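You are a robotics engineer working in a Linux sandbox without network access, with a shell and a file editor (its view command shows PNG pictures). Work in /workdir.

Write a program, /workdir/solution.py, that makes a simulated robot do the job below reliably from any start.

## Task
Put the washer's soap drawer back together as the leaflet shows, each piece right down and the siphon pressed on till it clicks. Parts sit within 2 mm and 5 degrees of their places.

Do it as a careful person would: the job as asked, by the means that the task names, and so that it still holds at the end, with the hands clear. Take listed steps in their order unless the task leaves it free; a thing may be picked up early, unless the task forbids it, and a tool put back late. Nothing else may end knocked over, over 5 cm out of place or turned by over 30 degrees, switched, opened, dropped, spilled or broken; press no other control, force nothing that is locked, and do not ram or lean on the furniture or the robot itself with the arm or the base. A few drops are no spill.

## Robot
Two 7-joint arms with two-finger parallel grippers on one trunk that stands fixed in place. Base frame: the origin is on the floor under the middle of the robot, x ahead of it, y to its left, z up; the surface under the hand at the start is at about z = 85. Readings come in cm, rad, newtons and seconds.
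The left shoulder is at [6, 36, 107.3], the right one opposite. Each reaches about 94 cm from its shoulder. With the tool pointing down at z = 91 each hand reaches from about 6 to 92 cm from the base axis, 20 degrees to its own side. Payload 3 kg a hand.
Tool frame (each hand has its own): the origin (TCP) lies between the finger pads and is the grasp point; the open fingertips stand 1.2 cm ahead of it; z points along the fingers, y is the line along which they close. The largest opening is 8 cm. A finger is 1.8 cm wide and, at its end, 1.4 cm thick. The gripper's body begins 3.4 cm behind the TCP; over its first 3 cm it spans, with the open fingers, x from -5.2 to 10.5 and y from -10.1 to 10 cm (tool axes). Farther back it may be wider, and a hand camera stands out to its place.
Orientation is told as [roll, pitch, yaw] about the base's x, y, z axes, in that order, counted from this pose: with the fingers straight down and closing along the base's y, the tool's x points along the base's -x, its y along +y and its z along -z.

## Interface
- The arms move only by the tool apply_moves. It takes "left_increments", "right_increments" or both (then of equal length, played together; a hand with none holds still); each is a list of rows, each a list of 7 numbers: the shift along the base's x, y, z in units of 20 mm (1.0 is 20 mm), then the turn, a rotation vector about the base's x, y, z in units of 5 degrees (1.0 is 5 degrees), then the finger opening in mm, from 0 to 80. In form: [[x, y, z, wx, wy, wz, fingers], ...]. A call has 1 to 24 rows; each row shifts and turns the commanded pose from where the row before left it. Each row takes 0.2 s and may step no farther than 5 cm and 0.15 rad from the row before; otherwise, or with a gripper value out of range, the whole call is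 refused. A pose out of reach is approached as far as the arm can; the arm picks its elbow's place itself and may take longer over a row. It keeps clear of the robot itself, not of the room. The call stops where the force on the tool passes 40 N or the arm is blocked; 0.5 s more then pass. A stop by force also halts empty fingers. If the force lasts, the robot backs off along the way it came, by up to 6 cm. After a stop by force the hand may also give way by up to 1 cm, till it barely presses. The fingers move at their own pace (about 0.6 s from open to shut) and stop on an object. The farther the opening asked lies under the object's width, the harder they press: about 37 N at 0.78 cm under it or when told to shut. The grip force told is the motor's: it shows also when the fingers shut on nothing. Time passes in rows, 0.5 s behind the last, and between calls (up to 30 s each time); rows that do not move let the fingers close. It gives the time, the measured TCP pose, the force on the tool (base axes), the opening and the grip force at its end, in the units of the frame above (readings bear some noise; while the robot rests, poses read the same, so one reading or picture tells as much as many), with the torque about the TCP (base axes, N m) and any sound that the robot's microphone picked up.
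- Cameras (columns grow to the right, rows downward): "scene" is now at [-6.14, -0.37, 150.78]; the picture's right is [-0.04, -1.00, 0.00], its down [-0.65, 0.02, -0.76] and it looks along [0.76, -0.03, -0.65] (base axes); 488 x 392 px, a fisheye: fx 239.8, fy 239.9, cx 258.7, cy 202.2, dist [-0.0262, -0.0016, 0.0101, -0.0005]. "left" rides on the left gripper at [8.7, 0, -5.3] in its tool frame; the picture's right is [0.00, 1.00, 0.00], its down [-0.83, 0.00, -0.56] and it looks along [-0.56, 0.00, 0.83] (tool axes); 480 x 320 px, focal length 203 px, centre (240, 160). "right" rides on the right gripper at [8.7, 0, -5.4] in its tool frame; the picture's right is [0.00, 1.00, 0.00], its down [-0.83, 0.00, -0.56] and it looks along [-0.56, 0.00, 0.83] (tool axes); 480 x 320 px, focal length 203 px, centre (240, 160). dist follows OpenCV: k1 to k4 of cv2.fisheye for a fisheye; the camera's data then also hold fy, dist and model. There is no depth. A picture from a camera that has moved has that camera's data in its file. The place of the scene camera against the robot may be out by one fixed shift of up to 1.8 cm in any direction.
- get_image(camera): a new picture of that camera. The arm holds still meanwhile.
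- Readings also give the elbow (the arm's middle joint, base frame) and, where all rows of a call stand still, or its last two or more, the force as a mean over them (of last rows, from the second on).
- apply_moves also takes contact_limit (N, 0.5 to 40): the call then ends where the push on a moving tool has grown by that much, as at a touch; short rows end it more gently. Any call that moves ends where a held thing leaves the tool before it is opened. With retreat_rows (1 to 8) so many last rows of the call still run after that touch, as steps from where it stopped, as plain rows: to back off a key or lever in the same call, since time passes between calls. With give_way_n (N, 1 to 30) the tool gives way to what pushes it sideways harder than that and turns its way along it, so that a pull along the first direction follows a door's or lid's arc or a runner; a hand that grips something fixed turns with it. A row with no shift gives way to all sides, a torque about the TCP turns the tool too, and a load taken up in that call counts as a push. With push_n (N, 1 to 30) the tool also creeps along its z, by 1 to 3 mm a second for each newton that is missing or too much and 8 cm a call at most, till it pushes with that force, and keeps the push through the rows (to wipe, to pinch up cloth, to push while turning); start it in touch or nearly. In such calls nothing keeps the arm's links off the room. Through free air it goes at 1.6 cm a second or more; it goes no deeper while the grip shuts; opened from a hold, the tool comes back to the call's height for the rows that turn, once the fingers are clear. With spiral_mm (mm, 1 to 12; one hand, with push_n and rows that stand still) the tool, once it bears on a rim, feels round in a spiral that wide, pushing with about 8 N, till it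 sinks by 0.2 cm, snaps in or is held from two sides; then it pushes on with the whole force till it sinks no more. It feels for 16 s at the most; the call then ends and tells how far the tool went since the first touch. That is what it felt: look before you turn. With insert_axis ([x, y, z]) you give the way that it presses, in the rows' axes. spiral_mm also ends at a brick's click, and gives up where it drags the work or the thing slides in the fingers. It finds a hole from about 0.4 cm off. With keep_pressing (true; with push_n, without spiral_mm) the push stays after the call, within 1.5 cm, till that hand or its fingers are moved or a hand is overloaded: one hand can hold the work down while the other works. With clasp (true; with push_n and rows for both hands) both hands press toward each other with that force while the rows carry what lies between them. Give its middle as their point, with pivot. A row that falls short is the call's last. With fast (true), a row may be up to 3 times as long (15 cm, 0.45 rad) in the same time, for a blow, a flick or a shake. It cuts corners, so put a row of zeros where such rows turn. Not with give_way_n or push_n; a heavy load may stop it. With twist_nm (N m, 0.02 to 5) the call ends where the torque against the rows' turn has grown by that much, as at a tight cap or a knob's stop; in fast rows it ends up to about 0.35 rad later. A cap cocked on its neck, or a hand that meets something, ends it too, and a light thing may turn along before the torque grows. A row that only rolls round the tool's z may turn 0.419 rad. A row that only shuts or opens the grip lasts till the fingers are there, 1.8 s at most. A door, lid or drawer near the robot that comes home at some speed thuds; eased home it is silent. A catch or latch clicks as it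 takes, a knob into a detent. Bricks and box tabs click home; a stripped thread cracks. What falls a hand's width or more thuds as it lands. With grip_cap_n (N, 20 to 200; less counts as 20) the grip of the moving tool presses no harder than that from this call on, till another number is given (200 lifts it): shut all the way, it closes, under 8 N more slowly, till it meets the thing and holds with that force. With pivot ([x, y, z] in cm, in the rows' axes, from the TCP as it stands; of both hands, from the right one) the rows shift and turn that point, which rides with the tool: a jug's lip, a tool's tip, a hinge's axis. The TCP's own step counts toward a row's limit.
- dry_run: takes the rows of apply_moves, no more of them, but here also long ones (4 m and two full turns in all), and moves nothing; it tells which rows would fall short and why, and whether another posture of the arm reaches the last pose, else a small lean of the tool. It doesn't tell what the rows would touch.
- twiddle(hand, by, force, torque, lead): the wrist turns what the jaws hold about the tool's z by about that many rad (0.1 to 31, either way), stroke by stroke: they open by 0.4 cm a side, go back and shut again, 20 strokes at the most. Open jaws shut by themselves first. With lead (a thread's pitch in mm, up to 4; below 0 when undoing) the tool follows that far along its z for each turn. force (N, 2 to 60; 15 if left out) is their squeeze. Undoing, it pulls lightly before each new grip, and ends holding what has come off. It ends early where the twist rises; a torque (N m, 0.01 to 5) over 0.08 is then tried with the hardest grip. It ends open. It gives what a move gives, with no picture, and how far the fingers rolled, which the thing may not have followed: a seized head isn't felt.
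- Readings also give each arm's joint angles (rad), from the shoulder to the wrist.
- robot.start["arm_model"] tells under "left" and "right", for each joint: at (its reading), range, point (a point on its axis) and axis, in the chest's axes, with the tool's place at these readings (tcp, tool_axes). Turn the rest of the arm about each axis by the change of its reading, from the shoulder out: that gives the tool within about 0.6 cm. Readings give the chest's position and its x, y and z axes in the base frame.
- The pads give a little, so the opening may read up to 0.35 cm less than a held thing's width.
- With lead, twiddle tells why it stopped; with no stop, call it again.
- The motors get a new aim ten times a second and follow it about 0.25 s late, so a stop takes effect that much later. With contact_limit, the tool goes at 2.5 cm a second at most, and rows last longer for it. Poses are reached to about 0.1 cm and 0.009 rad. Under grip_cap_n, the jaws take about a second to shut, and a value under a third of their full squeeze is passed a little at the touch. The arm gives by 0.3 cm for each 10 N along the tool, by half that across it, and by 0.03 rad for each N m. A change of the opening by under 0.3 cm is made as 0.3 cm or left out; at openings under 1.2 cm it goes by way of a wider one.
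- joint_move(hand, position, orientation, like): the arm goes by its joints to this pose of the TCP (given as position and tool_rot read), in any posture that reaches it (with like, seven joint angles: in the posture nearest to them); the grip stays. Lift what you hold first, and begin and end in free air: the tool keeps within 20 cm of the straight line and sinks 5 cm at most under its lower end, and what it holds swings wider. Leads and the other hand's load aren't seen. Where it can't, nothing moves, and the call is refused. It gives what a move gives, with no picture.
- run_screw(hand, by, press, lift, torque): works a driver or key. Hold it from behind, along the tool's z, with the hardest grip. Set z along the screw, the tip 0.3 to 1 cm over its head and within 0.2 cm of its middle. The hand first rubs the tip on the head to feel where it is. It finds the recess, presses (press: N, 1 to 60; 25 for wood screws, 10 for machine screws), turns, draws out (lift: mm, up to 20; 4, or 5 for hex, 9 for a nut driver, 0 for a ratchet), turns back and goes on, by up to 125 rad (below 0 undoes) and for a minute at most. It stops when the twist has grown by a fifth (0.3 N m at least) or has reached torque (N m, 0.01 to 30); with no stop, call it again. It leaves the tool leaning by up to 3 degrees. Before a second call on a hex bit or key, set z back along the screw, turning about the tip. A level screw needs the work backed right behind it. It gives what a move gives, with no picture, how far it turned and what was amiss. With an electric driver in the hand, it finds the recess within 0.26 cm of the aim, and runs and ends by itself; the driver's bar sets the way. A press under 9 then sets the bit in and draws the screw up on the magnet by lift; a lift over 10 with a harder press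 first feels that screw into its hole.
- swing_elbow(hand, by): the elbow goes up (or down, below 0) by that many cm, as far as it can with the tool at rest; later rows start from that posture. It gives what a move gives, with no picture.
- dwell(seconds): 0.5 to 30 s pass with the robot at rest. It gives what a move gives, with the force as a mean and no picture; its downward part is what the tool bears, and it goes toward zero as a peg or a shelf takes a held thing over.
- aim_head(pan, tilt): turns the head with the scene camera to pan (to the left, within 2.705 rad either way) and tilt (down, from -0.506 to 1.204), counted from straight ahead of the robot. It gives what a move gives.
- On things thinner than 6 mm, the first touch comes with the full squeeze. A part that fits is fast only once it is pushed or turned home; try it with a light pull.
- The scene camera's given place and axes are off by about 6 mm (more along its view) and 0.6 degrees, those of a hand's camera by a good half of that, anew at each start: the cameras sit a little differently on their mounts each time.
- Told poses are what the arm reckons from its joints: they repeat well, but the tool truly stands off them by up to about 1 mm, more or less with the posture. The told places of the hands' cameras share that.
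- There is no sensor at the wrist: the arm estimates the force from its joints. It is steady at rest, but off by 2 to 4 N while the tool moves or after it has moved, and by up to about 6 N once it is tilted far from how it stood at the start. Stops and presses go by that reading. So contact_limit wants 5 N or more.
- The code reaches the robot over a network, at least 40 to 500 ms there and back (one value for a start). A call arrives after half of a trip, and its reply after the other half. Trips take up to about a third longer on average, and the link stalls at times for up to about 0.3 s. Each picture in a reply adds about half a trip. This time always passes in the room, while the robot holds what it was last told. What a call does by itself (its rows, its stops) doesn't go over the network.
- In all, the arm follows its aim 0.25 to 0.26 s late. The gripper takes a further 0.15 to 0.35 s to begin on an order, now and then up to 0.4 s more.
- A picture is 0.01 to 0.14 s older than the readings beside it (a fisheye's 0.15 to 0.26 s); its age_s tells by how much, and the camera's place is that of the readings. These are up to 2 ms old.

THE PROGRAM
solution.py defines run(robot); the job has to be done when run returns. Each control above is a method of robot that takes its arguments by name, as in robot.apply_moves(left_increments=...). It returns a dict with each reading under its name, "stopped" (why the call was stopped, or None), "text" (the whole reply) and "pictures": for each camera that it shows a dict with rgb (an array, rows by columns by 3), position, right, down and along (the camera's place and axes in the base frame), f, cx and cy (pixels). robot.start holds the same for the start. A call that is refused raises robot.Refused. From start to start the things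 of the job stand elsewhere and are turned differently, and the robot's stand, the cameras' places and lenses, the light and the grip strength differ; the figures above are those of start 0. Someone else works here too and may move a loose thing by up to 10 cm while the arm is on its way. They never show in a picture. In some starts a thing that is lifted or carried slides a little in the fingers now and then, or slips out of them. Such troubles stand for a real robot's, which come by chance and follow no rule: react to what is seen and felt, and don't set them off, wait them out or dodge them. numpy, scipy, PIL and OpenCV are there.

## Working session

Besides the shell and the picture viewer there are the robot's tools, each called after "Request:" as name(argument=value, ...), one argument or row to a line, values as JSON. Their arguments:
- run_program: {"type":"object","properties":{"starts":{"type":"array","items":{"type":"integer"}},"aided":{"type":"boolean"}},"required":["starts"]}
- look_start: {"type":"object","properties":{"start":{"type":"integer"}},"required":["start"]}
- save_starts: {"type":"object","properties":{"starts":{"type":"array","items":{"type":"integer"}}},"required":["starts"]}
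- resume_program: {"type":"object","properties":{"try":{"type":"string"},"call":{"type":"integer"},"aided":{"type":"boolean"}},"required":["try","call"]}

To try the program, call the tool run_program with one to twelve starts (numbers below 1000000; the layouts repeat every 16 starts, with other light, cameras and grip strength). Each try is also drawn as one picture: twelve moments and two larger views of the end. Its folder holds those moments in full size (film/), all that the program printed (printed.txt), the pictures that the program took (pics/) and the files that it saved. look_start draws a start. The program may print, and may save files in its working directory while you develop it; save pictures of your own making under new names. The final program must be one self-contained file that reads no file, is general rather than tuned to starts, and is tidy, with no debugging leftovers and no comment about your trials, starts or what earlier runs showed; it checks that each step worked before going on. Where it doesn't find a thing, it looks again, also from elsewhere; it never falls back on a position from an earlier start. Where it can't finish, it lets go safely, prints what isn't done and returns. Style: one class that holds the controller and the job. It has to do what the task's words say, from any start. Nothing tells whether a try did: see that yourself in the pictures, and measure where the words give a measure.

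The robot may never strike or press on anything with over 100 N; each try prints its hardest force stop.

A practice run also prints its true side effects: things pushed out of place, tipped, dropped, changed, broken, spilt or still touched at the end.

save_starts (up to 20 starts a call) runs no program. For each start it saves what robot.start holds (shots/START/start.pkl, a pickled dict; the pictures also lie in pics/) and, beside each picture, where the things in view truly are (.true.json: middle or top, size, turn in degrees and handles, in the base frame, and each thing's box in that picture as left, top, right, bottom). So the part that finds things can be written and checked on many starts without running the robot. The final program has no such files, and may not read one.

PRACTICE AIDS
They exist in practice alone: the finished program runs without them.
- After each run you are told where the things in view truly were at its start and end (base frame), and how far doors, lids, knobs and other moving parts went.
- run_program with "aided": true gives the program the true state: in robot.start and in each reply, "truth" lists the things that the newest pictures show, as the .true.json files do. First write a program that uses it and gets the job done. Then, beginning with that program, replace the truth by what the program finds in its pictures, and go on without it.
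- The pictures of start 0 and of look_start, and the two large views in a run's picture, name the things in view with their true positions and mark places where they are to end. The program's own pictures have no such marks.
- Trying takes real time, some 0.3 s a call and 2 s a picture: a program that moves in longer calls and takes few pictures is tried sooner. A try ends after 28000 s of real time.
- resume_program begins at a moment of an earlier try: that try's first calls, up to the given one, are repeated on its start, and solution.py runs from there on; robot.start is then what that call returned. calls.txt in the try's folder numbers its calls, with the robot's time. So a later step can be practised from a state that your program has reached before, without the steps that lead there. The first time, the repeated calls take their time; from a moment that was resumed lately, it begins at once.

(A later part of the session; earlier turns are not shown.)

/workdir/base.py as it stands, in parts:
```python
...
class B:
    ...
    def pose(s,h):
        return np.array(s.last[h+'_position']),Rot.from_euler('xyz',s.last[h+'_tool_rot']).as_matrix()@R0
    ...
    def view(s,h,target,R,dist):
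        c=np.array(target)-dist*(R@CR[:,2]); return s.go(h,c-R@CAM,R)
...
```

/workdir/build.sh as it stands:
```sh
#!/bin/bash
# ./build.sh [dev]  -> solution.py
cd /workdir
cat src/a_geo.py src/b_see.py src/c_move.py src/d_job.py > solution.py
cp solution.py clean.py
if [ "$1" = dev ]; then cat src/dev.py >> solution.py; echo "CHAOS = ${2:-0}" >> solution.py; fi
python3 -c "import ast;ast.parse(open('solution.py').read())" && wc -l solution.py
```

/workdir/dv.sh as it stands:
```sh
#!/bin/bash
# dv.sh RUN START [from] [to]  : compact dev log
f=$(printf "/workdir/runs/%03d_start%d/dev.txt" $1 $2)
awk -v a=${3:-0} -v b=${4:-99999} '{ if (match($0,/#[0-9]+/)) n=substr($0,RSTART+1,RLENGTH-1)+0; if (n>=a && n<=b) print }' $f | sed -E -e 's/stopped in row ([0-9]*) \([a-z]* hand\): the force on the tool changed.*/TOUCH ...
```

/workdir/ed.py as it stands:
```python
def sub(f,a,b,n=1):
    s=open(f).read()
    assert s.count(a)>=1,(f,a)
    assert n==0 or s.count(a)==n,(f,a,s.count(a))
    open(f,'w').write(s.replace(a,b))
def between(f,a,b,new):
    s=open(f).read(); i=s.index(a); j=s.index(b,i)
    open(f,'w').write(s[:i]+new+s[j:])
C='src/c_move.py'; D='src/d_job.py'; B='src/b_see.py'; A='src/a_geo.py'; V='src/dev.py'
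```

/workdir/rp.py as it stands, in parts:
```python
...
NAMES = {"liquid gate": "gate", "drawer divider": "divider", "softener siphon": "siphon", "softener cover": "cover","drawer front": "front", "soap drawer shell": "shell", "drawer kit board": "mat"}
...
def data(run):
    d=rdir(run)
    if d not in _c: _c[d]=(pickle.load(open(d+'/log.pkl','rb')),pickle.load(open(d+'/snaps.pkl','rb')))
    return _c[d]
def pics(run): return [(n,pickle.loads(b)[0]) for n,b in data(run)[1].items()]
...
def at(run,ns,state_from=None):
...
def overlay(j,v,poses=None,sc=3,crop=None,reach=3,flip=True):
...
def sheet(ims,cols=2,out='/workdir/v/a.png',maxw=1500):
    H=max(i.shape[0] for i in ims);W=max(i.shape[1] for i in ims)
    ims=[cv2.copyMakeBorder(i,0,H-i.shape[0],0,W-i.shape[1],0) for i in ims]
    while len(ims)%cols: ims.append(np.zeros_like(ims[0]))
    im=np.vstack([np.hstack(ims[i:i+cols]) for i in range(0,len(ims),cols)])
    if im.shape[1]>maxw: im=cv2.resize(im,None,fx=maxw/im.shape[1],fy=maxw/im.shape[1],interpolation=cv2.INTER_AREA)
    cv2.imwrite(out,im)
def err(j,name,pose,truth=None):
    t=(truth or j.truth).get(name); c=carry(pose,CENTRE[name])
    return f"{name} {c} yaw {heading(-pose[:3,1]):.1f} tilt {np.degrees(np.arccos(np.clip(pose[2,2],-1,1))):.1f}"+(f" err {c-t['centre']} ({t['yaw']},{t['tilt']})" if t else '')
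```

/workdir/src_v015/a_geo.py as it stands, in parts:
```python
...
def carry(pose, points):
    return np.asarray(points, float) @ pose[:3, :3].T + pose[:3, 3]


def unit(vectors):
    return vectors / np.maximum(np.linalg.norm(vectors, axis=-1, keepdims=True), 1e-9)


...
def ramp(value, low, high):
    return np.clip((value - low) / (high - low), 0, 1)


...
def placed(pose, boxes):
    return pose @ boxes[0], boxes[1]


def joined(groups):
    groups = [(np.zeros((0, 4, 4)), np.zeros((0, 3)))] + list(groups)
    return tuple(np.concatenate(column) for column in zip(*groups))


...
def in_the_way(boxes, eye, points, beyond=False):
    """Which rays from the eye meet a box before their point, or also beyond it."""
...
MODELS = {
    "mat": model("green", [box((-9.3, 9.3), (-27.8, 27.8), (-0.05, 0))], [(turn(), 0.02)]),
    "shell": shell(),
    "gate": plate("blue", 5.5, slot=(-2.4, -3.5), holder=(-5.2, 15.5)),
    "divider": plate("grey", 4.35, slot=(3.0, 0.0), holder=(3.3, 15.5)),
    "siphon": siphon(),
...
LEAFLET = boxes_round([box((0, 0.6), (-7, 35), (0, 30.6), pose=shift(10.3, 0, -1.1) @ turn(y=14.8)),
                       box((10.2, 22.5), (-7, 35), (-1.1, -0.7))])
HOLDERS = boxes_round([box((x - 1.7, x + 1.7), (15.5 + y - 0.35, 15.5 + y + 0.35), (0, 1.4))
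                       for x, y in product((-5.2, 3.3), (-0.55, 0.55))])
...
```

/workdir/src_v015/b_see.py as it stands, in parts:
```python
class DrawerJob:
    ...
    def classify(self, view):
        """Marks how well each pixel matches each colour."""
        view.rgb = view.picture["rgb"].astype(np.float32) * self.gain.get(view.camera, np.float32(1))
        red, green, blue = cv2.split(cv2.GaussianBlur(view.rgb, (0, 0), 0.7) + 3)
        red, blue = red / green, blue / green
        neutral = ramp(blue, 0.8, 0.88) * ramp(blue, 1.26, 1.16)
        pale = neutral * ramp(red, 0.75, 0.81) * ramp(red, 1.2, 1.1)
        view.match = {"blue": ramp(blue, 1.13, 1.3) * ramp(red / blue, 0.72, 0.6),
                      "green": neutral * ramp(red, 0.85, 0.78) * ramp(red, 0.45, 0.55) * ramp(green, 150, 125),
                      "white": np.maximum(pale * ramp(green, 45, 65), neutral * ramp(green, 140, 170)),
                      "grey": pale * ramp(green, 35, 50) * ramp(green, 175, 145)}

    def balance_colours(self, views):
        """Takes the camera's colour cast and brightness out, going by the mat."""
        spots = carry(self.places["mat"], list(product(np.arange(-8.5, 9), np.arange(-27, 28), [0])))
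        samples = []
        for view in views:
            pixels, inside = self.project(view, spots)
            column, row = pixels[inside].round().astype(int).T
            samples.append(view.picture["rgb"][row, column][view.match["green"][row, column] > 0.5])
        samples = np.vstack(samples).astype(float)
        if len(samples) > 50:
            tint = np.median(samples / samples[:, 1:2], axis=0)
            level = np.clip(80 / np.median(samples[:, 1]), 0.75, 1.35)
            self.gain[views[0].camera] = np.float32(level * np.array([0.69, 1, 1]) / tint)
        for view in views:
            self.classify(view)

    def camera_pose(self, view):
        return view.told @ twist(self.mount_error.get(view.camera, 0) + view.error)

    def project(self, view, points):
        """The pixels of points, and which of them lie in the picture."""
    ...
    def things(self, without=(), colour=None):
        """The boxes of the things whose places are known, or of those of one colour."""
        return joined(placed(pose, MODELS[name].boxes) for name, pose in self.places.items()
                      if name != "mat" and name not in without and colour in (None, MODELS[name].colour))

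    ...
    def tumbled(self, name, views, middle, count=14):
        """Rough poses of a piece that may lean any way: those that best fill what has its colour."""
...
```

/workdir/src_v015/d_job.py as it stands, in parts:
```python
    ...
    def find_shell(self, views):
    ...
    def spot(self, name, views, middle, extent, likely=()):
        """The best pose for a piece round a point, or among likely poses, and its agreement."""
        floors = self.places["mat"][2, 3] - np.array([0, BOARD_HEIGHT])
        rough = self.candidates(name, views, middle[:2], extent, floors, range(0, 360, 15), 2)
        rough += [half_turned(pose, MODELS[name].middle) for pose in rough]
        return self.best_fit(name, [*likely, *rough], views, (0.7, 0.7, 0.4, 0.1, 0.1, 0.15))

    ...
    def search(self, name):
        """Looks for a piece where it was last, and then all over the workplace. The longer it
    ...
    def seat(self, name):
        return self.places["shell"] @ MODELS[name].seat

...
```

View /workdir/v/a.png

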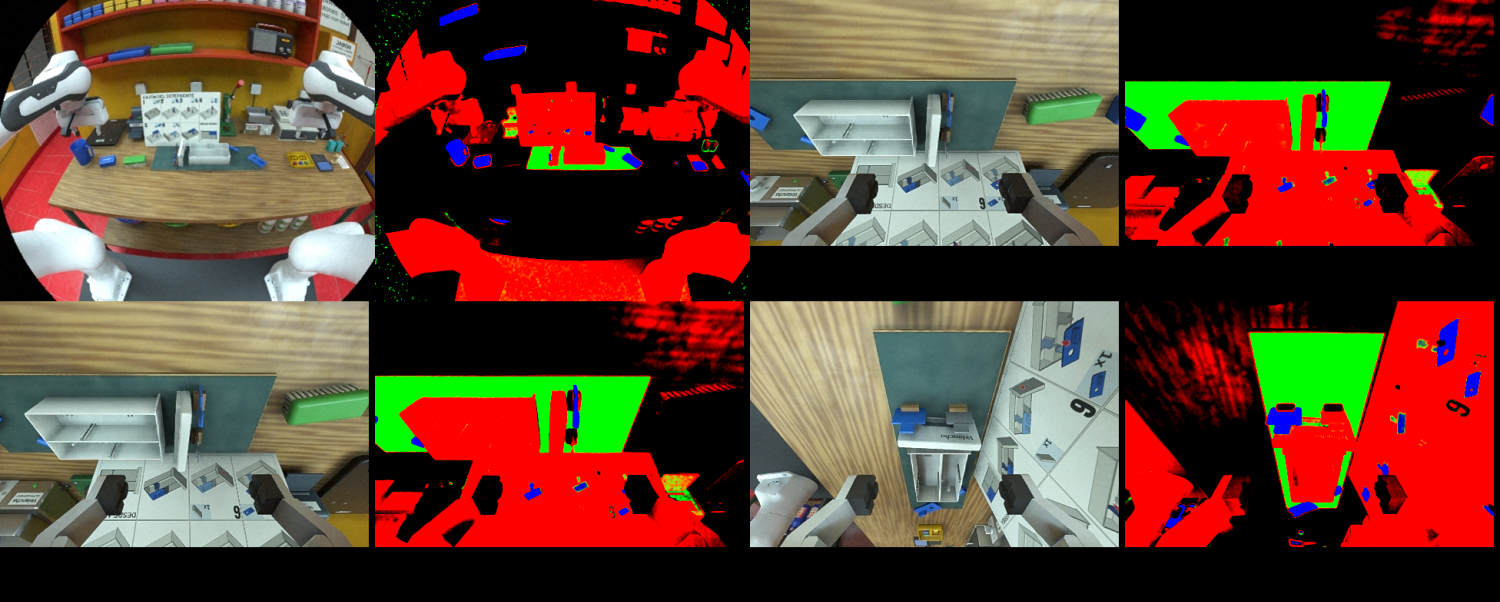

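```bash
cd /workdir && python3 - <<'EOF'
from ed import *
sub(B,"samples = np.vstack(samples).astype(float)","samples = np.vstack(samples) + 0.5")
sub(B,'''"green": neutral * ramp(red, 0.85, 0.78) * ramp(red, 0.45, 0.55) * ramp(green, 150, 125),''','''"green": mossy * ramp(green, 12, 24) * ramp(green, 150, 125),''')
sub(B,'''        view.match = {''','''        mossy = neutral * ramp(red, 0.85, 0.78) * ramp(red, 0.45, 0.55)
        view.match = {''')
EOF
./dv.sh 15 22 315 356; grep -c PICK runs/015_start22/dev.txt; grep "PICK front" runs/015_start22/dev.txt | cut -c1-170 | head -8; cat > t4.py <<'EOF'
from rp import *
log,snaps=data((15,22))
for a,b,h in ((322,330,'left'),(350,356,'left')):
    for n in range(a,b+1):
        nm,k,o=log[n]
        if nm=='apply_moves': print(n,nm,len(k.get(h+'_increments',[])),k.get(h+'_increments',[[0]*7])[-1][6],o[h+'_position'],o[h+'_finger_gap'],o[h+'_grip_force'],o[h+'_force'],round(o['time'],1),o['stopped'])
    print()
run=(15,22); ns=[n for n,c in pics(run) if 315<n<352]; print(ns)
ims=[]
for n in (ns[0],ns[1],ns[3],ns[-1]):
    j,views=at(run,[n],state_from=ns[-1]); ims.append(overlay(j,views[0],{'front':j.places['front']},sc=3,crop=50))
sheet(ims,cols=2)
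EOF
python3 t4.py
```

```text
 #315 fit 1x3 0.74 gate y-89.5 t0.1 e [0.06 -0. -0.12] y-90.0 t0
 #315 fit 5x3 0.75 gate y-89.7 t0.3 e [0.05 -0. -0.11] y-90.0 t0
 #315 fit 1x3 0.74 gate y-89.6 t0.1 e [0.06 -0. -0.12] y-90.0 t0
 #315 fit 1x3 0.52 divider y-89.5 t0.1 e [0.05 0.03 -0.21] y-90.0 t0
 #315 fit 5x3 0.49 divider y-90.3 t1.6 e [0.08 0.01 -0.21] y-90.0 t0
 #315 fit 1x3 0.52 divider y-89.7 t0.2 e [0.05 0.03 -0.21] y-90.0 t0
 #315 fit 1x3 0.81 cover y-89.5 t0.3 e [0.1 0.06 -0.07] y-90.0 t0
 #315 fit 5x3 0.81 cover y-89.5 t0.7 e [0.11 0.06 -0.07] y-90.0 t0
 #315 fit 1x3 0.81 cover y-89.5 t0.3 e [0.1 0.05 -0.07] y-90.0 t0
#315 t=614 PICK front left cost 4.4 open 4.1 w 2.452902794787416 [75.9 21.85 92.72 -3.93 -21.9 -99.69] in piece [0. -0.13 6.77] [0. 0.37 -0.93]
 #323 fit 1x1 0.87 front y170.4 t0.0 e [-0.02 0.09 -0.17] y170.0 t0
 #325 left [75.4, 21.84, 94.16] F[-0.2, 0.5, 2.0] gap 4.07 
 #326 left [75.93, 21.76, 92.74] F[-0.2, 1.6, 0.8] gap 4.07 
Setback: the fingers missed the front.
#330 t=647 SEARCH front
 #345 fit 39x4 0.82 front y170.5 t0.4 e [-0.04 0.22 -0.21] y170.0 t0
#345 t=675 PICK front left cost 4.8 open 4.1 w 2.452902794787416 [75.75 20.69 92.66 -3.46 -22.09 -99.55] in piece [1.2 -0.13 6.77] [0. 0.37 -0.93]
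 #349 fit 1x1 0.88 front y170.5 t0.2 e [0.02 0.08 -0.2] y170.0 t0
 #351 left [75.35, 20.67, 94.04] F[-0.7, 0.1, -1.1] gap 4.11 
 #352 left [75.84, 20.6, 92.69] F[-1.2, 0.6, 1.0] gap 4.11 
Setback: the fingers missed the front.
#356 t=702 SEARCH front
22
#315 t=614 PICK front left cost 4.4 open 4.1 w 2.452902794787416 [ 75.9   21.85  92.72  -3.93 -21.9  -99.69] in piece [ 0.   -0.13  6.77] [ 0.    0.37 -0.93]
#345 t=675 PICK front left cost 4.8 open 4.1 w 2.452902794787416 [ 75.75  20.69  92.66  -3.46 -22.09 -99.55] in piece [ 1.2  -0.13  6.77] [ 0.    0.37 -0.93]
#371 t=730 PICK front left cost 5.3 open 4.1 w 2.452902794787416 [ 75.59  19.38  92.69  -3.23 -21.71 -99.47] in piece [ 2.5  -0.13  6.77] [ 0.    0.37 -0.93]
#397 t=787 PICK front left cost 5.4 open 4.5 w 2.8867513459481287 [ 75.98  21.86  92.7   -4.65 -29.54 -99.56] in piece [ 0.   -0.17  6.75] [ 0.    0.5  -0.87]
#423 t=843 PICK front left cost 5.6 open 4.1 w 2.452902794787416 [ 76.21  23.07  92.68  -3.45 -21.68 -99.44] in piece [-1.2  -0.13  6.77] [ 0.    0.37 -0.93]
#449 t=897 PICK front left cost 5.8 open 4.5 w 2.8867513459481287 [ 76.14  23.03  92.69  -4.75 -29.77 -99.5 ] in piece [-1.2  -0.17  6.75] [ 0.    0.5  -0.87]
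#475 t=953 PICK front left cost 5.8 open 4.5 w 2.8867513459481287 [ 75.76  20.68  92.65  -4.61 -29.78 -99.51] in piece [ 1.2  -0.17  6.75] [ 0.    0.5  -0.87]
#501 t=1009 PICK front left cost 6.2 open 4.5 w 2.8867513459481287 [ 76.37  24.32  92.68  -4.7  -29.51 -99.4 ] in piece [-2.5  -0.17  6.75] [ 0.    0.5  -0.87]
322 apply_moves 1 40.529027947874155 [73.45, 22.26, 98.72] 4.07 0.0 [-3.3, 2.8, -0.5] 635.5 None
324 apply_moves 2 40.529027947874155 [73.97, 22.05, 97.79] 4.07 0.0 [-0.9, 0.9, 1.0] 636.8 None
325 apply_moves 8 40.529027947874155 [75.4, 21.84, 94.16] 4.07 0.1 [-0.2, 0.5, 2.0] 639.0 None
326 apply_moves 5 40.529027947874155 [75.93, 21.76, 92.74] 4.07 0.0 [-0.2, 1.6, 0.8] 640.6 None
327 apply_moves 4 0.0 [75.91, 21.76, 92.74] 2.89 32.1 [-0.6, 1.4, 1.1] 642.5 None
328 apply_moves 2 0.0 [75.91, 21.76, 92.74] 2.89 31.7 [-0.8, 1.6, 1.1] 643.5 None
329 apply_moves 4 40.529027947874155 [75.91, 21.76, 92.74] 4.11 0.0 [-0.4, 1.6, 1.2] 645.4 None
330 apply_moves 4 40.529027947874155 [73.52, 22.18, 98.75] 4.11 0.1 [-1.3, 1.5, -1.2] 646.8 None

350 apply_moves 2 40.529027947874155 [73.79, 20.93, 97.8] 4.11 0.1 [-0.2, 0.5, 0.1] 692.0 None
351 apply_moves 9 40.529027947874155 [75.35, 20.67, 94.04] 4.11 0.1 [-0.7, 0.1, -1.1] 694.4 None
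352 apply_moves 5 40.529027947874155 [75.84, 20.6, 92.69] 4.11 0.0 [-1.2, 0.6, 1.0] 696.1 None
353 apply_moves 4 0.0 [75.84, 20.6, 92.7] 2.92 32.3 [-1.5, 0.8, 0.7] 697.9 None
354 apply_moves 2 0.0 [75.84, 20.6, 92.7] 2.92 31.7 [-1.4, 0.8, 0.8] 698.9 None
355 apply_moves 4 40.529027947874155 [75.84, 20.6, 92.7] 4.0 0.1 [-1.4, 0.7, 0.8] 700.8 None
356 apply_moves 4 40.529027947874155 [73.43, 20.91, 98.65] 4.0 0.0 [-0.6, 0.1, -3.0] 702.2 None

[323, 334, 337, 341, 345, 349]
```

View /workdir/v/a.png

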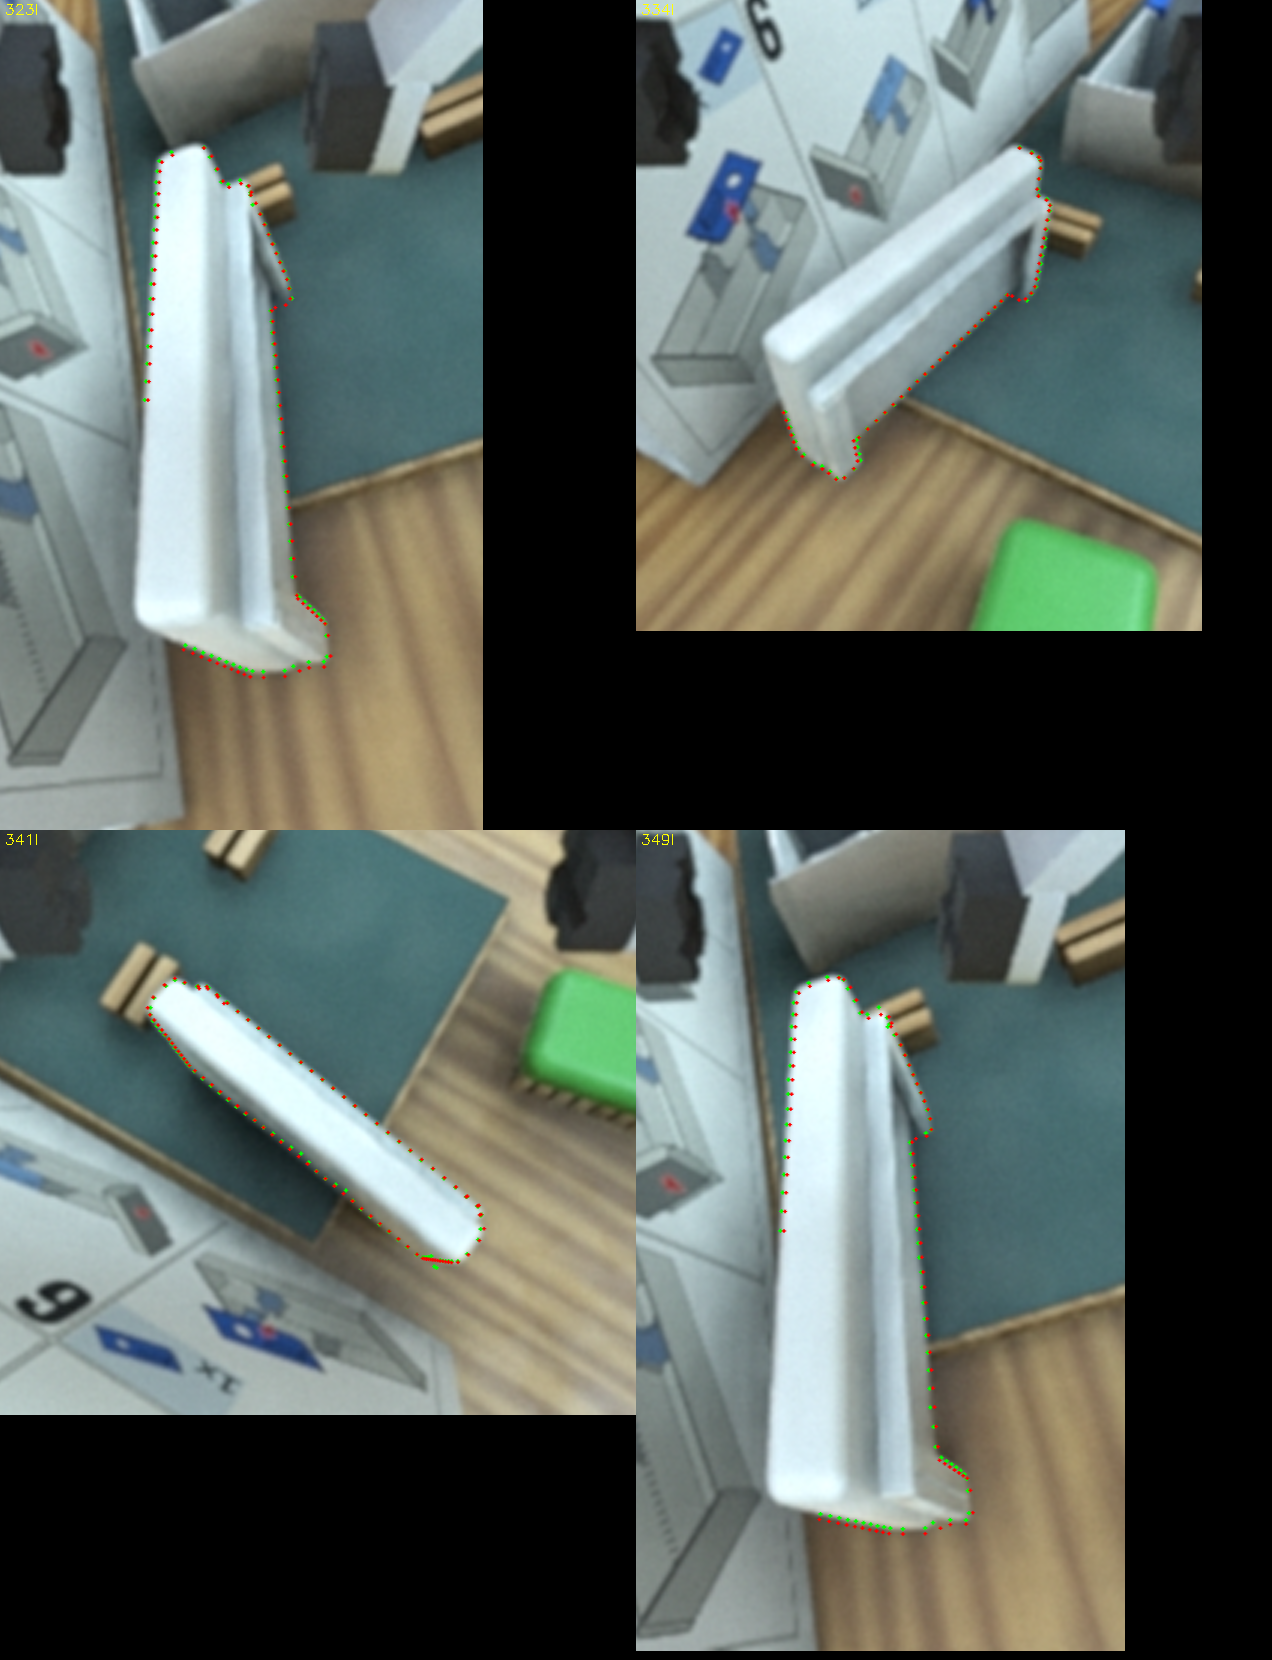

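```bash
cd /workdir && grep -h "^     mat" runs/015*/dev.txt | sed -E 's/.*err (\[[^]]*\]).*/\1/' | tr '\n' ' '; echo; ./dv.sh 15 10 167 420 | grep -v "^ #[0-9]* \(left\|right\) \[" | grep -v "dry:" | cut -c1-130| head -40; cat > t4.py <<'EOF'
from rp import *
run=(15,10); ns=[n for n,c in pics(run) if 169<n<345]; print(ns)
ims=[]
for n in (ns[0],ns[1],ns[2],ns[3],ns[-2],ns[-1]):
    j,views=at(run,[n],state_from=ns[-1]); v=views[0]; ims.append(overlay(j,v,{'divider':j.places['divider']},sc=4,crop=35))
sheet(ims,cols=3,maxw=1300)
EOF
python3 t4.py
```

```text
[ 0.11 -0.1  -0.13] [ 0.1  -0.09 -0.13] [ 0.09 -0.11  0.01] [ 0.08 -0.1   0.04] [ 0.13 -0.12 -0.21] [ 0.13 -0.11 -0.2 ] [ 0.03 -0.02 -0.09] [ 0.03 -0.02 -0.05] [-0.05  0.03 -0.1 ] [-0.05  0.04 -0.08] [ 0.03  0.1  -0.2 ] [ 0.03  0.11 -0.21] [-0.1   0.    0.02] [-0.1   0.01  0.01] 
#167 t=319 INSERT divider left [68.65 4.67 92.56 0.06 -0.21 -0.29] 1.5 t0
Setback: the divider has slipped out of the fingers.
#169 t=320 SEARCH divider
 #184 fit 24x4 0.25 divider y162.2 t89.2 e [-5.65 -4.17 -2.83] y-111.0 t12
 #201 fit 24x4 0.31 divider y-151.0 t89.4 e [-5.82 -17.75 -3.07] y-111.0 t12
 #218 fit 24x4 0.57 divider y70.1 t11.7 e [0.29 -0.09 0.03] y-111.0 t12
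#218 t=416 UNTWIST left [150.29 -36.38 -121.52 87.38 -42.8 96.6 -26.7]
 now [1.09 -24.41 5.21 136.42 2.41 68.12 4.98] 126, 2.564, -0.065, 1.03, 0.052] right_elbow: [-0.4, -37.9, 139.33] chest position:
#221 t=430 SLIDE divider left [-9. 0. 0.] pressed False open 4.5 [72.42 13.96 89.54 -9.38 -10.48 9.22]
#231 t=456 SEARCH divider
 #245 fit 24x4 0.27 divider y-100.4 t98.3 e [2.68 -16.36 1.54] y-74.0 t90
 #263 fit 24x4 0.28 divider y26.7 t84.5 e [-2.27 -6.15 1.61] y-74.0 t90
 #280 fit 24x4 0.25 divider y131.7 t93.0 e [-2.94 -2.77 -0.68] y-74.0 t90
 #294 fit 24x4 0.37 divider y-30.0 t92.4 e [0.55 -1.11 -1.74] y-74.0 t90
 #309 fit 24x4 0.18 divider y145.1 t89.0 e [-35.78 -30.84 -3.12] y-74.0 t90
 #323 fit 24x4 0.32 divider y-65.0 t89.7 e [-1.38 -21.2 -1.72] y-74.0 t90
 #337 fit 24x4 0.40 divider y-90.1 t0.2 e [6.87 -10.36 1.51] y-74.0 t90
#337 t=658 PICK divider left cost 0.2 open 1.9 w 0.3 [69.05 4.53 92.65 0.15 -20.04 -0.09] in piece [-0.12 0. 6.34] [0.34 0. -0.94]
 #344 fit 1x1 0.00 divider
Setback: not where it was: divider.
#344 t=677 SEARCH divider
 #360 fit 24x4 0.26 divider y157.8 t150.3 e [-1.84 -5.66 1.06] y-74.0 t90
 #375 fit 24x4 0.25 divider y74.4 t90.8 e [-2.58 -3.39 -1.98] y-74.0 t90
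 #391 fit 24x4 0.32 divider y-115.1 t93.5 e [-1.4 -21.17 -1.76] y-74.0 t90
 #408 fit 24x4 0.49 divider y103.4 t15.2 e [1.24 0.3 1.07] y-74.0 t90
#408 t=797 UNTWIST right [-128.11 39.02 132.41 145.47 -30.31 66.12 24.58]
 now [11.52 -19.19 9.51 131.72 3.5 67.38 19.19] 299, 0.061, 1.176, 0.335] right_elbow: [3.09, -35.2, 139.81] chest position: [-0.0
#413 t=813 PICK divider left cost 1.5 open 1.9 w 0.3 [63.71 14.42 92.1 18.42 -14.26 11.02] in piece [0.12 0. 6.34] [-0.34 0. -0.94
 #419 fit 1x1 0.00 divider y103.4 t15.2 e [1.24 0.3 1.07] y-74.0 t90
Setback: not where it was: divider.
#419 t=821 SEARCH divider
[173, 176, 179, 184, 189, 192, 198, 201, 207, 210, 214, 218, 236, 239, 242, 245, 251, 254, 260, 263, 269, 272, 276, 280, 283, 287, 290, 294, 299, 303, 306, 309, 312, 316, 319, 323, 326, 330, 334, 337, 344]
```

View /workdir/v/a.png

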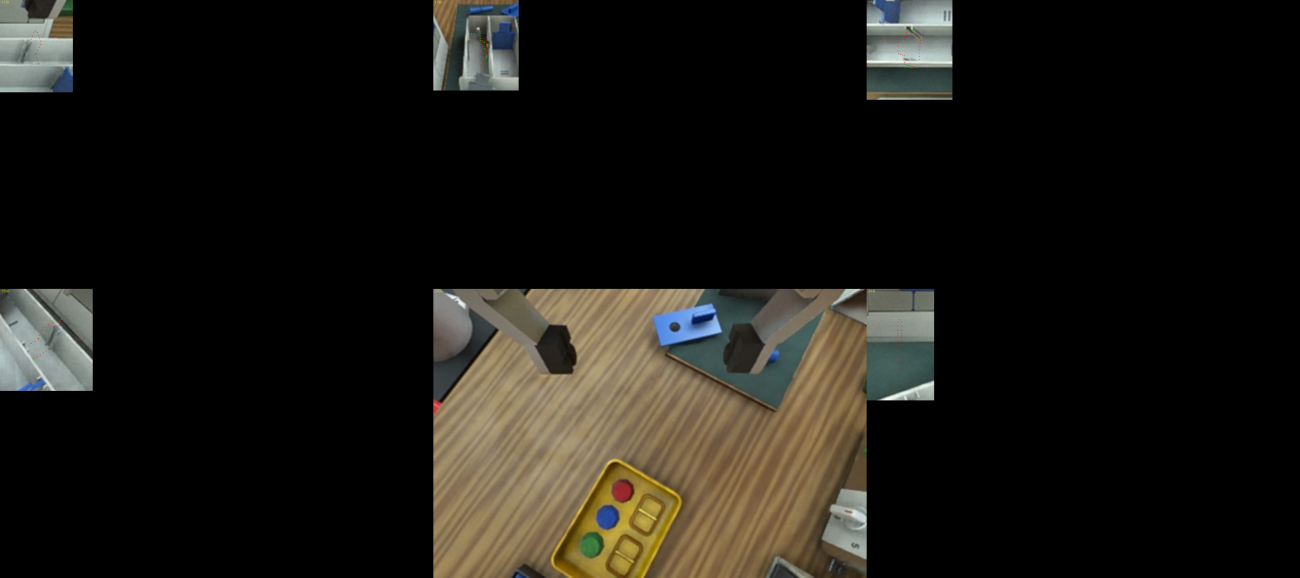

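```bash
cd /workdir && cat > t4.py <<'EOF'
from rp import *
run=(15,10)
ims=[]
for n in (173,176,179,184,236,239,242,245):
    j,views=at(run,[n]); v=views[0]
    c=np.array(v.truth['divider']['centre']); p=j.project(v,c[None])[0][0].astype(int)
    im=np.pad(v.picture['rgb'][...,::-1],((70,70),(70,70),(0,0)))[p[1]+10:p[1]+130,p[0]+10:p[0]+130]
    im=cv2.resize(im[::-1,::-1],None,fx=3,fy=3,interpolation=cv2.INTER_CUBIC); ims.append(im)
    if n in(173,236): print(v.truth['divider'],v.truth['shell'])
sheet(ims,cols=4)
EOF
python3 t4.py
```

```text
{'name': 'drawer divider', 'centre': [68.0, 15.9, 89.3], 'size': [0.3, 4.4, 6.6], 'yaw': -111.0, 'tilt': 12, 'foot_top_z': [86.1, 92.6], 'n': 173} {'name': 'soap drawer shell', 'centre': [65.5, 4.8, 88.6], 'size': [20.0, 12.2, 5.0], 'yaw': -90.0, 'tilt': 0, 'foot_top_z': [86.1, 91.1], 'n': 173}
{'name': 'drawer divider', 'centre': [62.3, 14.9, 88.1], 'size': [0.3, 4.4, 6.6], 'yaw': -74.0, 'tilt': 90, 'foot_top_z': [86.1, 90.2], 'n': 236} {'name': 'soap drawer shell', 'centre': [60.1, 2.2, 88.6], 'size': [20.0, 12.2, 5.0], 'yaw': -69.0, 'tilt': 0, 'foot_top_z': [86.1, 91.1], 'n': 236}
```

View /workdir/v/a.png

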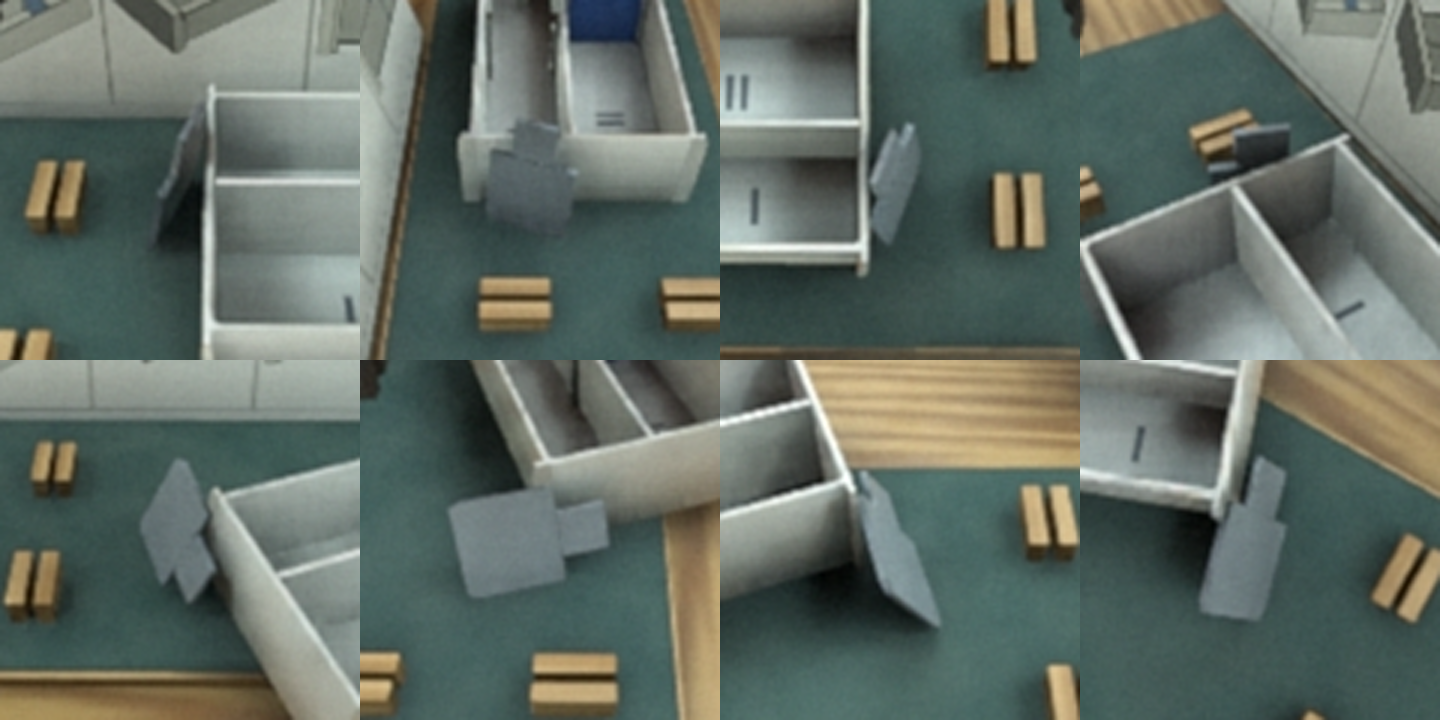

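```bash
cd /workdir && cat > t_drop.py <<'EOF'
import glob,re,sys
from rp import *
for d in sorted(glob.glob('runs/*_start*')):
    run=tuple(map(int,re.findall(r'\d+',d)))
    if run[0]<int(sys.argv[1]) or not glob.glob(d+'/snaps.pkl'): continue
    txt=open(d+'/dev.txt').read().split('\n'); log,snaps=data(run); last=''
    for i,l in enumerate(txt):
        if re.match(r'#\d+ t=\d+ (PICK|HANDOVER|INSERT|ASIDE)',l): last=l.split()[2]
        m=re.match(r'Setback: the (\w+) has slipped',l)
        if not m: continue
        n=int(re.search(r'#(\d+)',next(x for x in txt[i:] if x.startswith('#')))[1])
        t=next((t for k in range(n+1,min(n+40,len(log))) for t in (log[k][2].get('truth') or []) if NAMES.get(t['name'])==m[1] and log[k][0]=='get_image'),None)
        sh=pickle.loads(snaps[min(k for k in snaps if k>n)])[3]['shell']['centre']
        print(run,m[1],last,t and (np.array(t['centre'])-[sh[0],sh[1],86.1],t['tilt']))
EOF
python3 t_drop.py 11; cat t_why.py | head -30
```

```text
(12, 12) front PICK (array([-0.6, 14.8,  3.7]), 18)
(12, 12) siphon HANDOVER (array([-25.6,   8.8,  -0.2]), 90)
(12, 12) front INSERT (array([-16.5,  19.7,   2.9]), 5)
(12, 2) siphon HANDOVER (array([ 3.5, -6.5,  3.8]), 157)
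(14, 10) gate PICK (array([-5.4, 17. ,  3.3]), 7)
(14, 10) front ASIDE (array([-21.7,  22.8,   0. ]), 90)
(14, 10) front INSERT (array([-13.1,  21.4,   0.8]), 92)
(14, 5) siphon HANDOVER (array([-12.4, -18. ,  -0.2]), 90)
(14, 5) front PICK (array([-4.8, 28.3,  1.1]), 90)
(14, 6) siphon HANDOVER (array([-21.3,   6. ,  -0.2]), 90)
(14, 6) siphon INSERT (array([-11.7, -10.3,   0.3]), 80)
(14, 8) cover ASIDE (array([-16.7, -21.1,   0.1]), 0)
(15, 10) front PICK (array([-2.9, 21.4,  3.5]), 0)
(15, 10) divider INSERT (array([ 2.5, 11.1,  3.2]), 12)
(15, 8) cover PICK (array([ -7.8, -17.1,   1.2]), 0)
from t_plan import *
from collections import Counter
def parts(j,hand,without):
    m=j.places['mat']; o=OTHER[hand]
    d=dict(leaflet=placed(m,LEAFLET),holders=placed(m,HOLDERS),**{f'keep{i}':placed(m,(KEEP_OUT[0][i:i+1],KEEP_OUT[1][i:i+1])) for i in range(len(KEEP_OUT[0]))})
    d.update({n:placed(p,MODELS[n].boxes) for n,p in j.places.items() if n not in('mat',*without)})
    return d
def worst(b,d): return min((round(float(clearance(b,v)),1),k) for k,v in d.items())
def why(j,hand,name,pose,grasp,play=.45):
    tool=pose@grasp.pose
    if tool[2,2]>=-0.6: return 'tilt'
    if j.strain(hand,tool)==np.inf: return 'strain'
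    hv=backed_off(tool,HOVER); above=[hv,j.lifted(hv,grasp.width),j.lifted(tool,grasp.width,Record(name=name,grasp=grasp))]
    if max(j.strain(hand,o) for o in above)==np.inf: return 'above'
    op=min(grasp.width+2*play,8); g=clearance(hand_boxes(tool,op),j.ground())
    if g<=(-0.3 if grasp.on_ground else .02): return 'ground'
    d=parts(j,hand,[name])
    r=worst(joined(hand_boxes(backed_off(tool,b),op) for b in(0,1.5,3.5)),d)
    if r[0]<.15: return f'{r[1]} {r[0]}'
    r=worst(joined([hand_boxes(o,max(grasp.width+1.6,4)) for o in above]+[j.forearm(hand,o) for o in(tool,above[-1])]),d)
    if r[0]<.15: return f'over {r[1]} {r[0]}'
    return 'ok'
def short(it):
    d={}
    for w in it:
        k,_,v=w.rpartition(' ') if ' ' in w else (w,'','0'); n,b=d.get(k,(0,-99)); d[k]=(n+1,max(b,float(v)))
    return d
class Why(Sim):
    told=told2=0
    def go(s,hand,goal):
```

```bash
cd /workdir && ./build.sh dev && cat > t_col.py <<'EOF'
import glob,re
from rp import *
rng=np.random.default_rng(0)
def surf(name,n=600):
    fr,ha=MODELS[name].boxes; out=[]
    for f,h in zip(fr,ha):
        p=rng.uniform(-1,1,(n//len(fr)+1,3))*np.maximum(h-0.35,0); out.append(carry(f,p))
    return np.vstack(out)
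def px(j,v,name,pose,pts):
    pts=carry(pose,pts); q,ok=j.project(v,pts); eye=j.camera_pose(v)[:3,3]
    ok&=~in_the_way(joined([v.hands,j.things([name]),placed(j.places['mat'],HOLDERS),placed(j.places['mat'],LEAFLET)]),eye,pts)
    if name=='divider': ok&=abs(unit(pts-eye)@pose[:3,1])>0.4
    c,r=q[ok].round().astype(int).T
    return cv2.GaussianBlur(v.rgb,(0,0),.7)[r,c]+3
D={};Sh={}
for d in sorted(glob.glob('runs/01[45]_start*')):
    run=tuple(map(int,re.findall(r'\d+',d)))
    if run in((14,8),(15,28),(15,10)): continue
    ps=[n for n,c in pics(run) if c!='scene']; k=12+(run[0]>14)
    a=[];b=[];c=[]
    j,views=at(run,ps[k-12:k],state_from=ps[k])
    for v in views: a.append(px(j,v,'divider',j.places['divider'],surf('divider',100))); b.append(px(j,v,'shell',j.places['shell'],surf('shell')))
    j,views=at(run,ps[-2:])
    for v in views: c.append(px(j,v,'divider',j.seat('divider'),surf('divider',200)))
    D[run]=np.vstack(a),np.vstack(c); Sh[run]=np.vstack(b)
    f=lambda x:f"b/r {np.percentile(x[:,2]/x[:,0],[10,50,90])} g {np.percentile(x[:,1],[10,50,90]).round()}"
    s=Sh[run]; s=s[s[:,1]<160]
    print(run,f(D[run][0]),'| seat',f(D[run][1]),'| dark shell',f(s))
EOF
python3 t_col.py | tr -s ' '
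```

```text
1729 solution.py
(14, 0) b/r [1.18 1.24 1.27] g [63. 81. 91.] | seat b/r [1.25 1.27 1.3 ] g [ 77. 98. 103.] | dark shell b/r [1.04 1.12 1.17] g [ 83. 117. 151.]
(14, 10) b/r [1.2 1.24 1.27] g [ 68. 85. 103.] | seat b/r [1.22 1.26 1.3 ] g [ 74. 100. 106.] | dark shell b/r [1.04 1.12 1.17] g [ 92. 123. 153.]
(14, 11) b/r [1.19 1.25 1.29] g [ 65. 85. 103.] | seat b/r [1.23 1.26 1.3 ] g [ 81. 110. 115.] | dark shell b/r [1.03 1.11 1.16] g [ 85. 117. 151.]Traceback (most recent call last):
  File "/workdir/t_col.py", line 28, in <module>
    print(run,f(D[run][0]),'| seat',f(D[run][1]),'| dark shell',f(s))
                                    ~^^^^^^^^^^^
  File "/workdir/t_col.py", line 26, in <lambda>
    f=lambda x:f"b/r {np.percentile(x[:,2]/x[:,0],[10,50,90])} g {np.percentile(x[:,1],[10,50,90]).round()}"
                      ~~~~~~~~~~~~~^^^^^^^^^^^^^^^^^^^^^^^^^^
    return _quantile_unchecked(
        a, q, axis, out, overwrite_input, method, keepdims, weights)
    return _ureduce(a,
                    func=_quantile_ureduce_func,
    ...<5 lines>...
                    overwrite_input=overwrite_input,
                    method=method)
    r = func(a, **kwargs)
    result = _quantile(arr,
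                       quantiles=q,
    ...<2 lines>...
                       out=out,
                       weights=wgt)
    slices_having_nans = np.isnan(arr[-1, ...])
                                  ~~~^^^^^^^^^
IndexError: index -1 is out of bounds for axis 0 with size 0
```

```bash
cd /workdir && sed -i 's/.round()}"$/.round()}" if len(x) else "-"/' t_col.py && python3 t_col.py 2>&1 | tr -s ' ' | sed 's/b\/r //g' | tail -14
```

```text
(14, 13) [1.17 1.24 1.27] g [ 64. 81. 100.] | seat - | dark shell [1.03 1.11 1.17] g [ 77. 117. 149.]
(14, 14) [1.16 1.22 1.25] g [60. 79. 95.] | seat [1.22 1.25 1.31] g [72. 93. 97.] | dark shell [1.03 1.12 1.17] g [ 82. 120. 152.]
(14, 15) [1.17 1.24 1.29] g [ 62. 84. 104.] | seat - | dark shell [1.03 1.13 1.18] g [ 87. 122. 152.]
(14, 4) [1.16 1.22 1.26] g [58. 75. 95.] | seat [1.23 1.26 1.32] g [ 81. 102. 110.] | dark shell [1.03 1.12 1.18] g [ 77. 116. 150.]
(14, 5) [1.2 1.25 1.28] g [ 65. 83. 103.] | seat [1.24 1.28 1.3 ] g [ 78. 104. 108.] | dark shell [1.03 1.12 1.17] g [ 82. 117. 151.]
(14, 6) [1.17 1.23 1.26] g [59. 80. 94.] | seat [1.22 1.26 1.3 ] g [73. 96. 99.] | dark shell [1.03 1.12 1.17] g [ 85. 121. 151.]
(14, 7) [1.16 1.22 1.26] g [60. 78. 93.] | seat [1.24 1.26 1.28] g [ 87. 108. 113.] | dark shell [1.03 1.12 1.17] g [ 84. 120. 151.]
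(14, 9) [1.19 1.25 1.27] g [67. 80. 97.] | seat [1.24 1.27 1.29] g [ 80. 104. 108.] | dark shell [1.03 1.11 1.18] g [ 77. 117. 151.]
(15, 17) [1.15 1.23 1.26] g [ 64. 84. 101.] | seat - | dark shell [1.03 1.12 1.17] g [ 84. 122. 152.]
(15, 18) [1.21 1.25 1.29] g [ 64. 79. 102.] | seat [1.25 1.27 1.31] g [ 75. 96. 100.] | dark shell [1.05 1.12 1.18] g [ 83. 121. 151.]
(15, 19) [1.17 1.22 1.26] g [60. 77. 97.] | seat [1.26 1.27 1.29] g [74. 94. 99.] | dark shell [1.04 1.13 1.18] g [ 78. 119. 151.]
(15, 21) [1.18 1.25 1.28] g [60. 79. 97.] | seat [1.24 1.26 1.3 ] g [ 88. 111. 114.] | dark shell [1.05 1.12 1.17] g [ 84. 121. 151.]
(15, 22) [1.16 1.22 1.26] g [58. 74. 93.] | seat [1.13 1.15 1.19] g [51. 69. 79.] | dark shell [1.03 1.13 1.17] g [ 84. 119. 150.]
(15, 8) [1.2 1.24 1.28] g [62. 83. 98.] | seat [1.23 1.25 1.28] g [ 84. 102. 107.] | dark shell [1.04 1.12 1.18] g [ 86. 122. 152.]
```

```bash
cd /workdir && python3 - <<'EOF'
from ed import *
sub(B,'''"grey": pale * ramp(green, 35, 50) * ramp(green, 175, 145)}''','''"grey": pale * ramp(blue / red - green / 1500, 1.06, 1.12) * ramp(abs(green - 100), 70, 50)}''')
EOF
./build.sh dev; cat > t4.py <<'EOF'
from rp import *
import time
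run=(15,10)
ims=[]
for ns in ((173,176,179,184),(236,239,242,245)):
    j,views=at(run,ns)
    if ns[0]>200:
        j.find_shell(views); print(err(j,'shell',j.places['shell']))
    for v in views:
        c=np.array(v.truth['divider']['centre']); p=j.project(v,c[None])[0][0].astype(int)
        m=v.match['grey']; im=np.uint8(v.picture['rgb'][...,::-1]*(1-.6*m[...,None])+m[...,None]*[0,0,150])
        im=np.pad(im,((110,110),(110,110),(0,0)))[p[1]+10:p[1]+210,p[0]+10:p[0]+210]
        ims.append(cv2.resize(im[::-1,::-1],None,fx=1.5,fy=1.5,interpolation=cv2.INTER_CUBIC))
    area=np.r_[j.last_seen['divider'][:2],87]; t=time.time()
    tb=j.tumbled('divider',views,area)
    pose,ag=j.spot('divider',views,area,(20,20),[j.seat('divider')]+tb)
    print(len(tb),round(ag,2),err(j,'divider',pose),round(time.time()-t))
sheet(ims,cols=4)
EOF
python3 t4.py
```

```text
1729 solution.py
14 0.18 divider [63.46 -2.55 87.87] yaw -161.1 tilt 86.5 err [ -4.54 -18.45  -1.43] (-111.0,12) 4
shell [60.22  2.09 88.46] yaw -69.4 tilt 0.2 err [ 0.12 -0.11 -0.14] (-69.0,0)
14 0.44 divider [62.43 14.7  88.47] yaw 101.2 tilt 77.2 err [ 0.13 -0.2   0.37] (-74.0,90) 4
```

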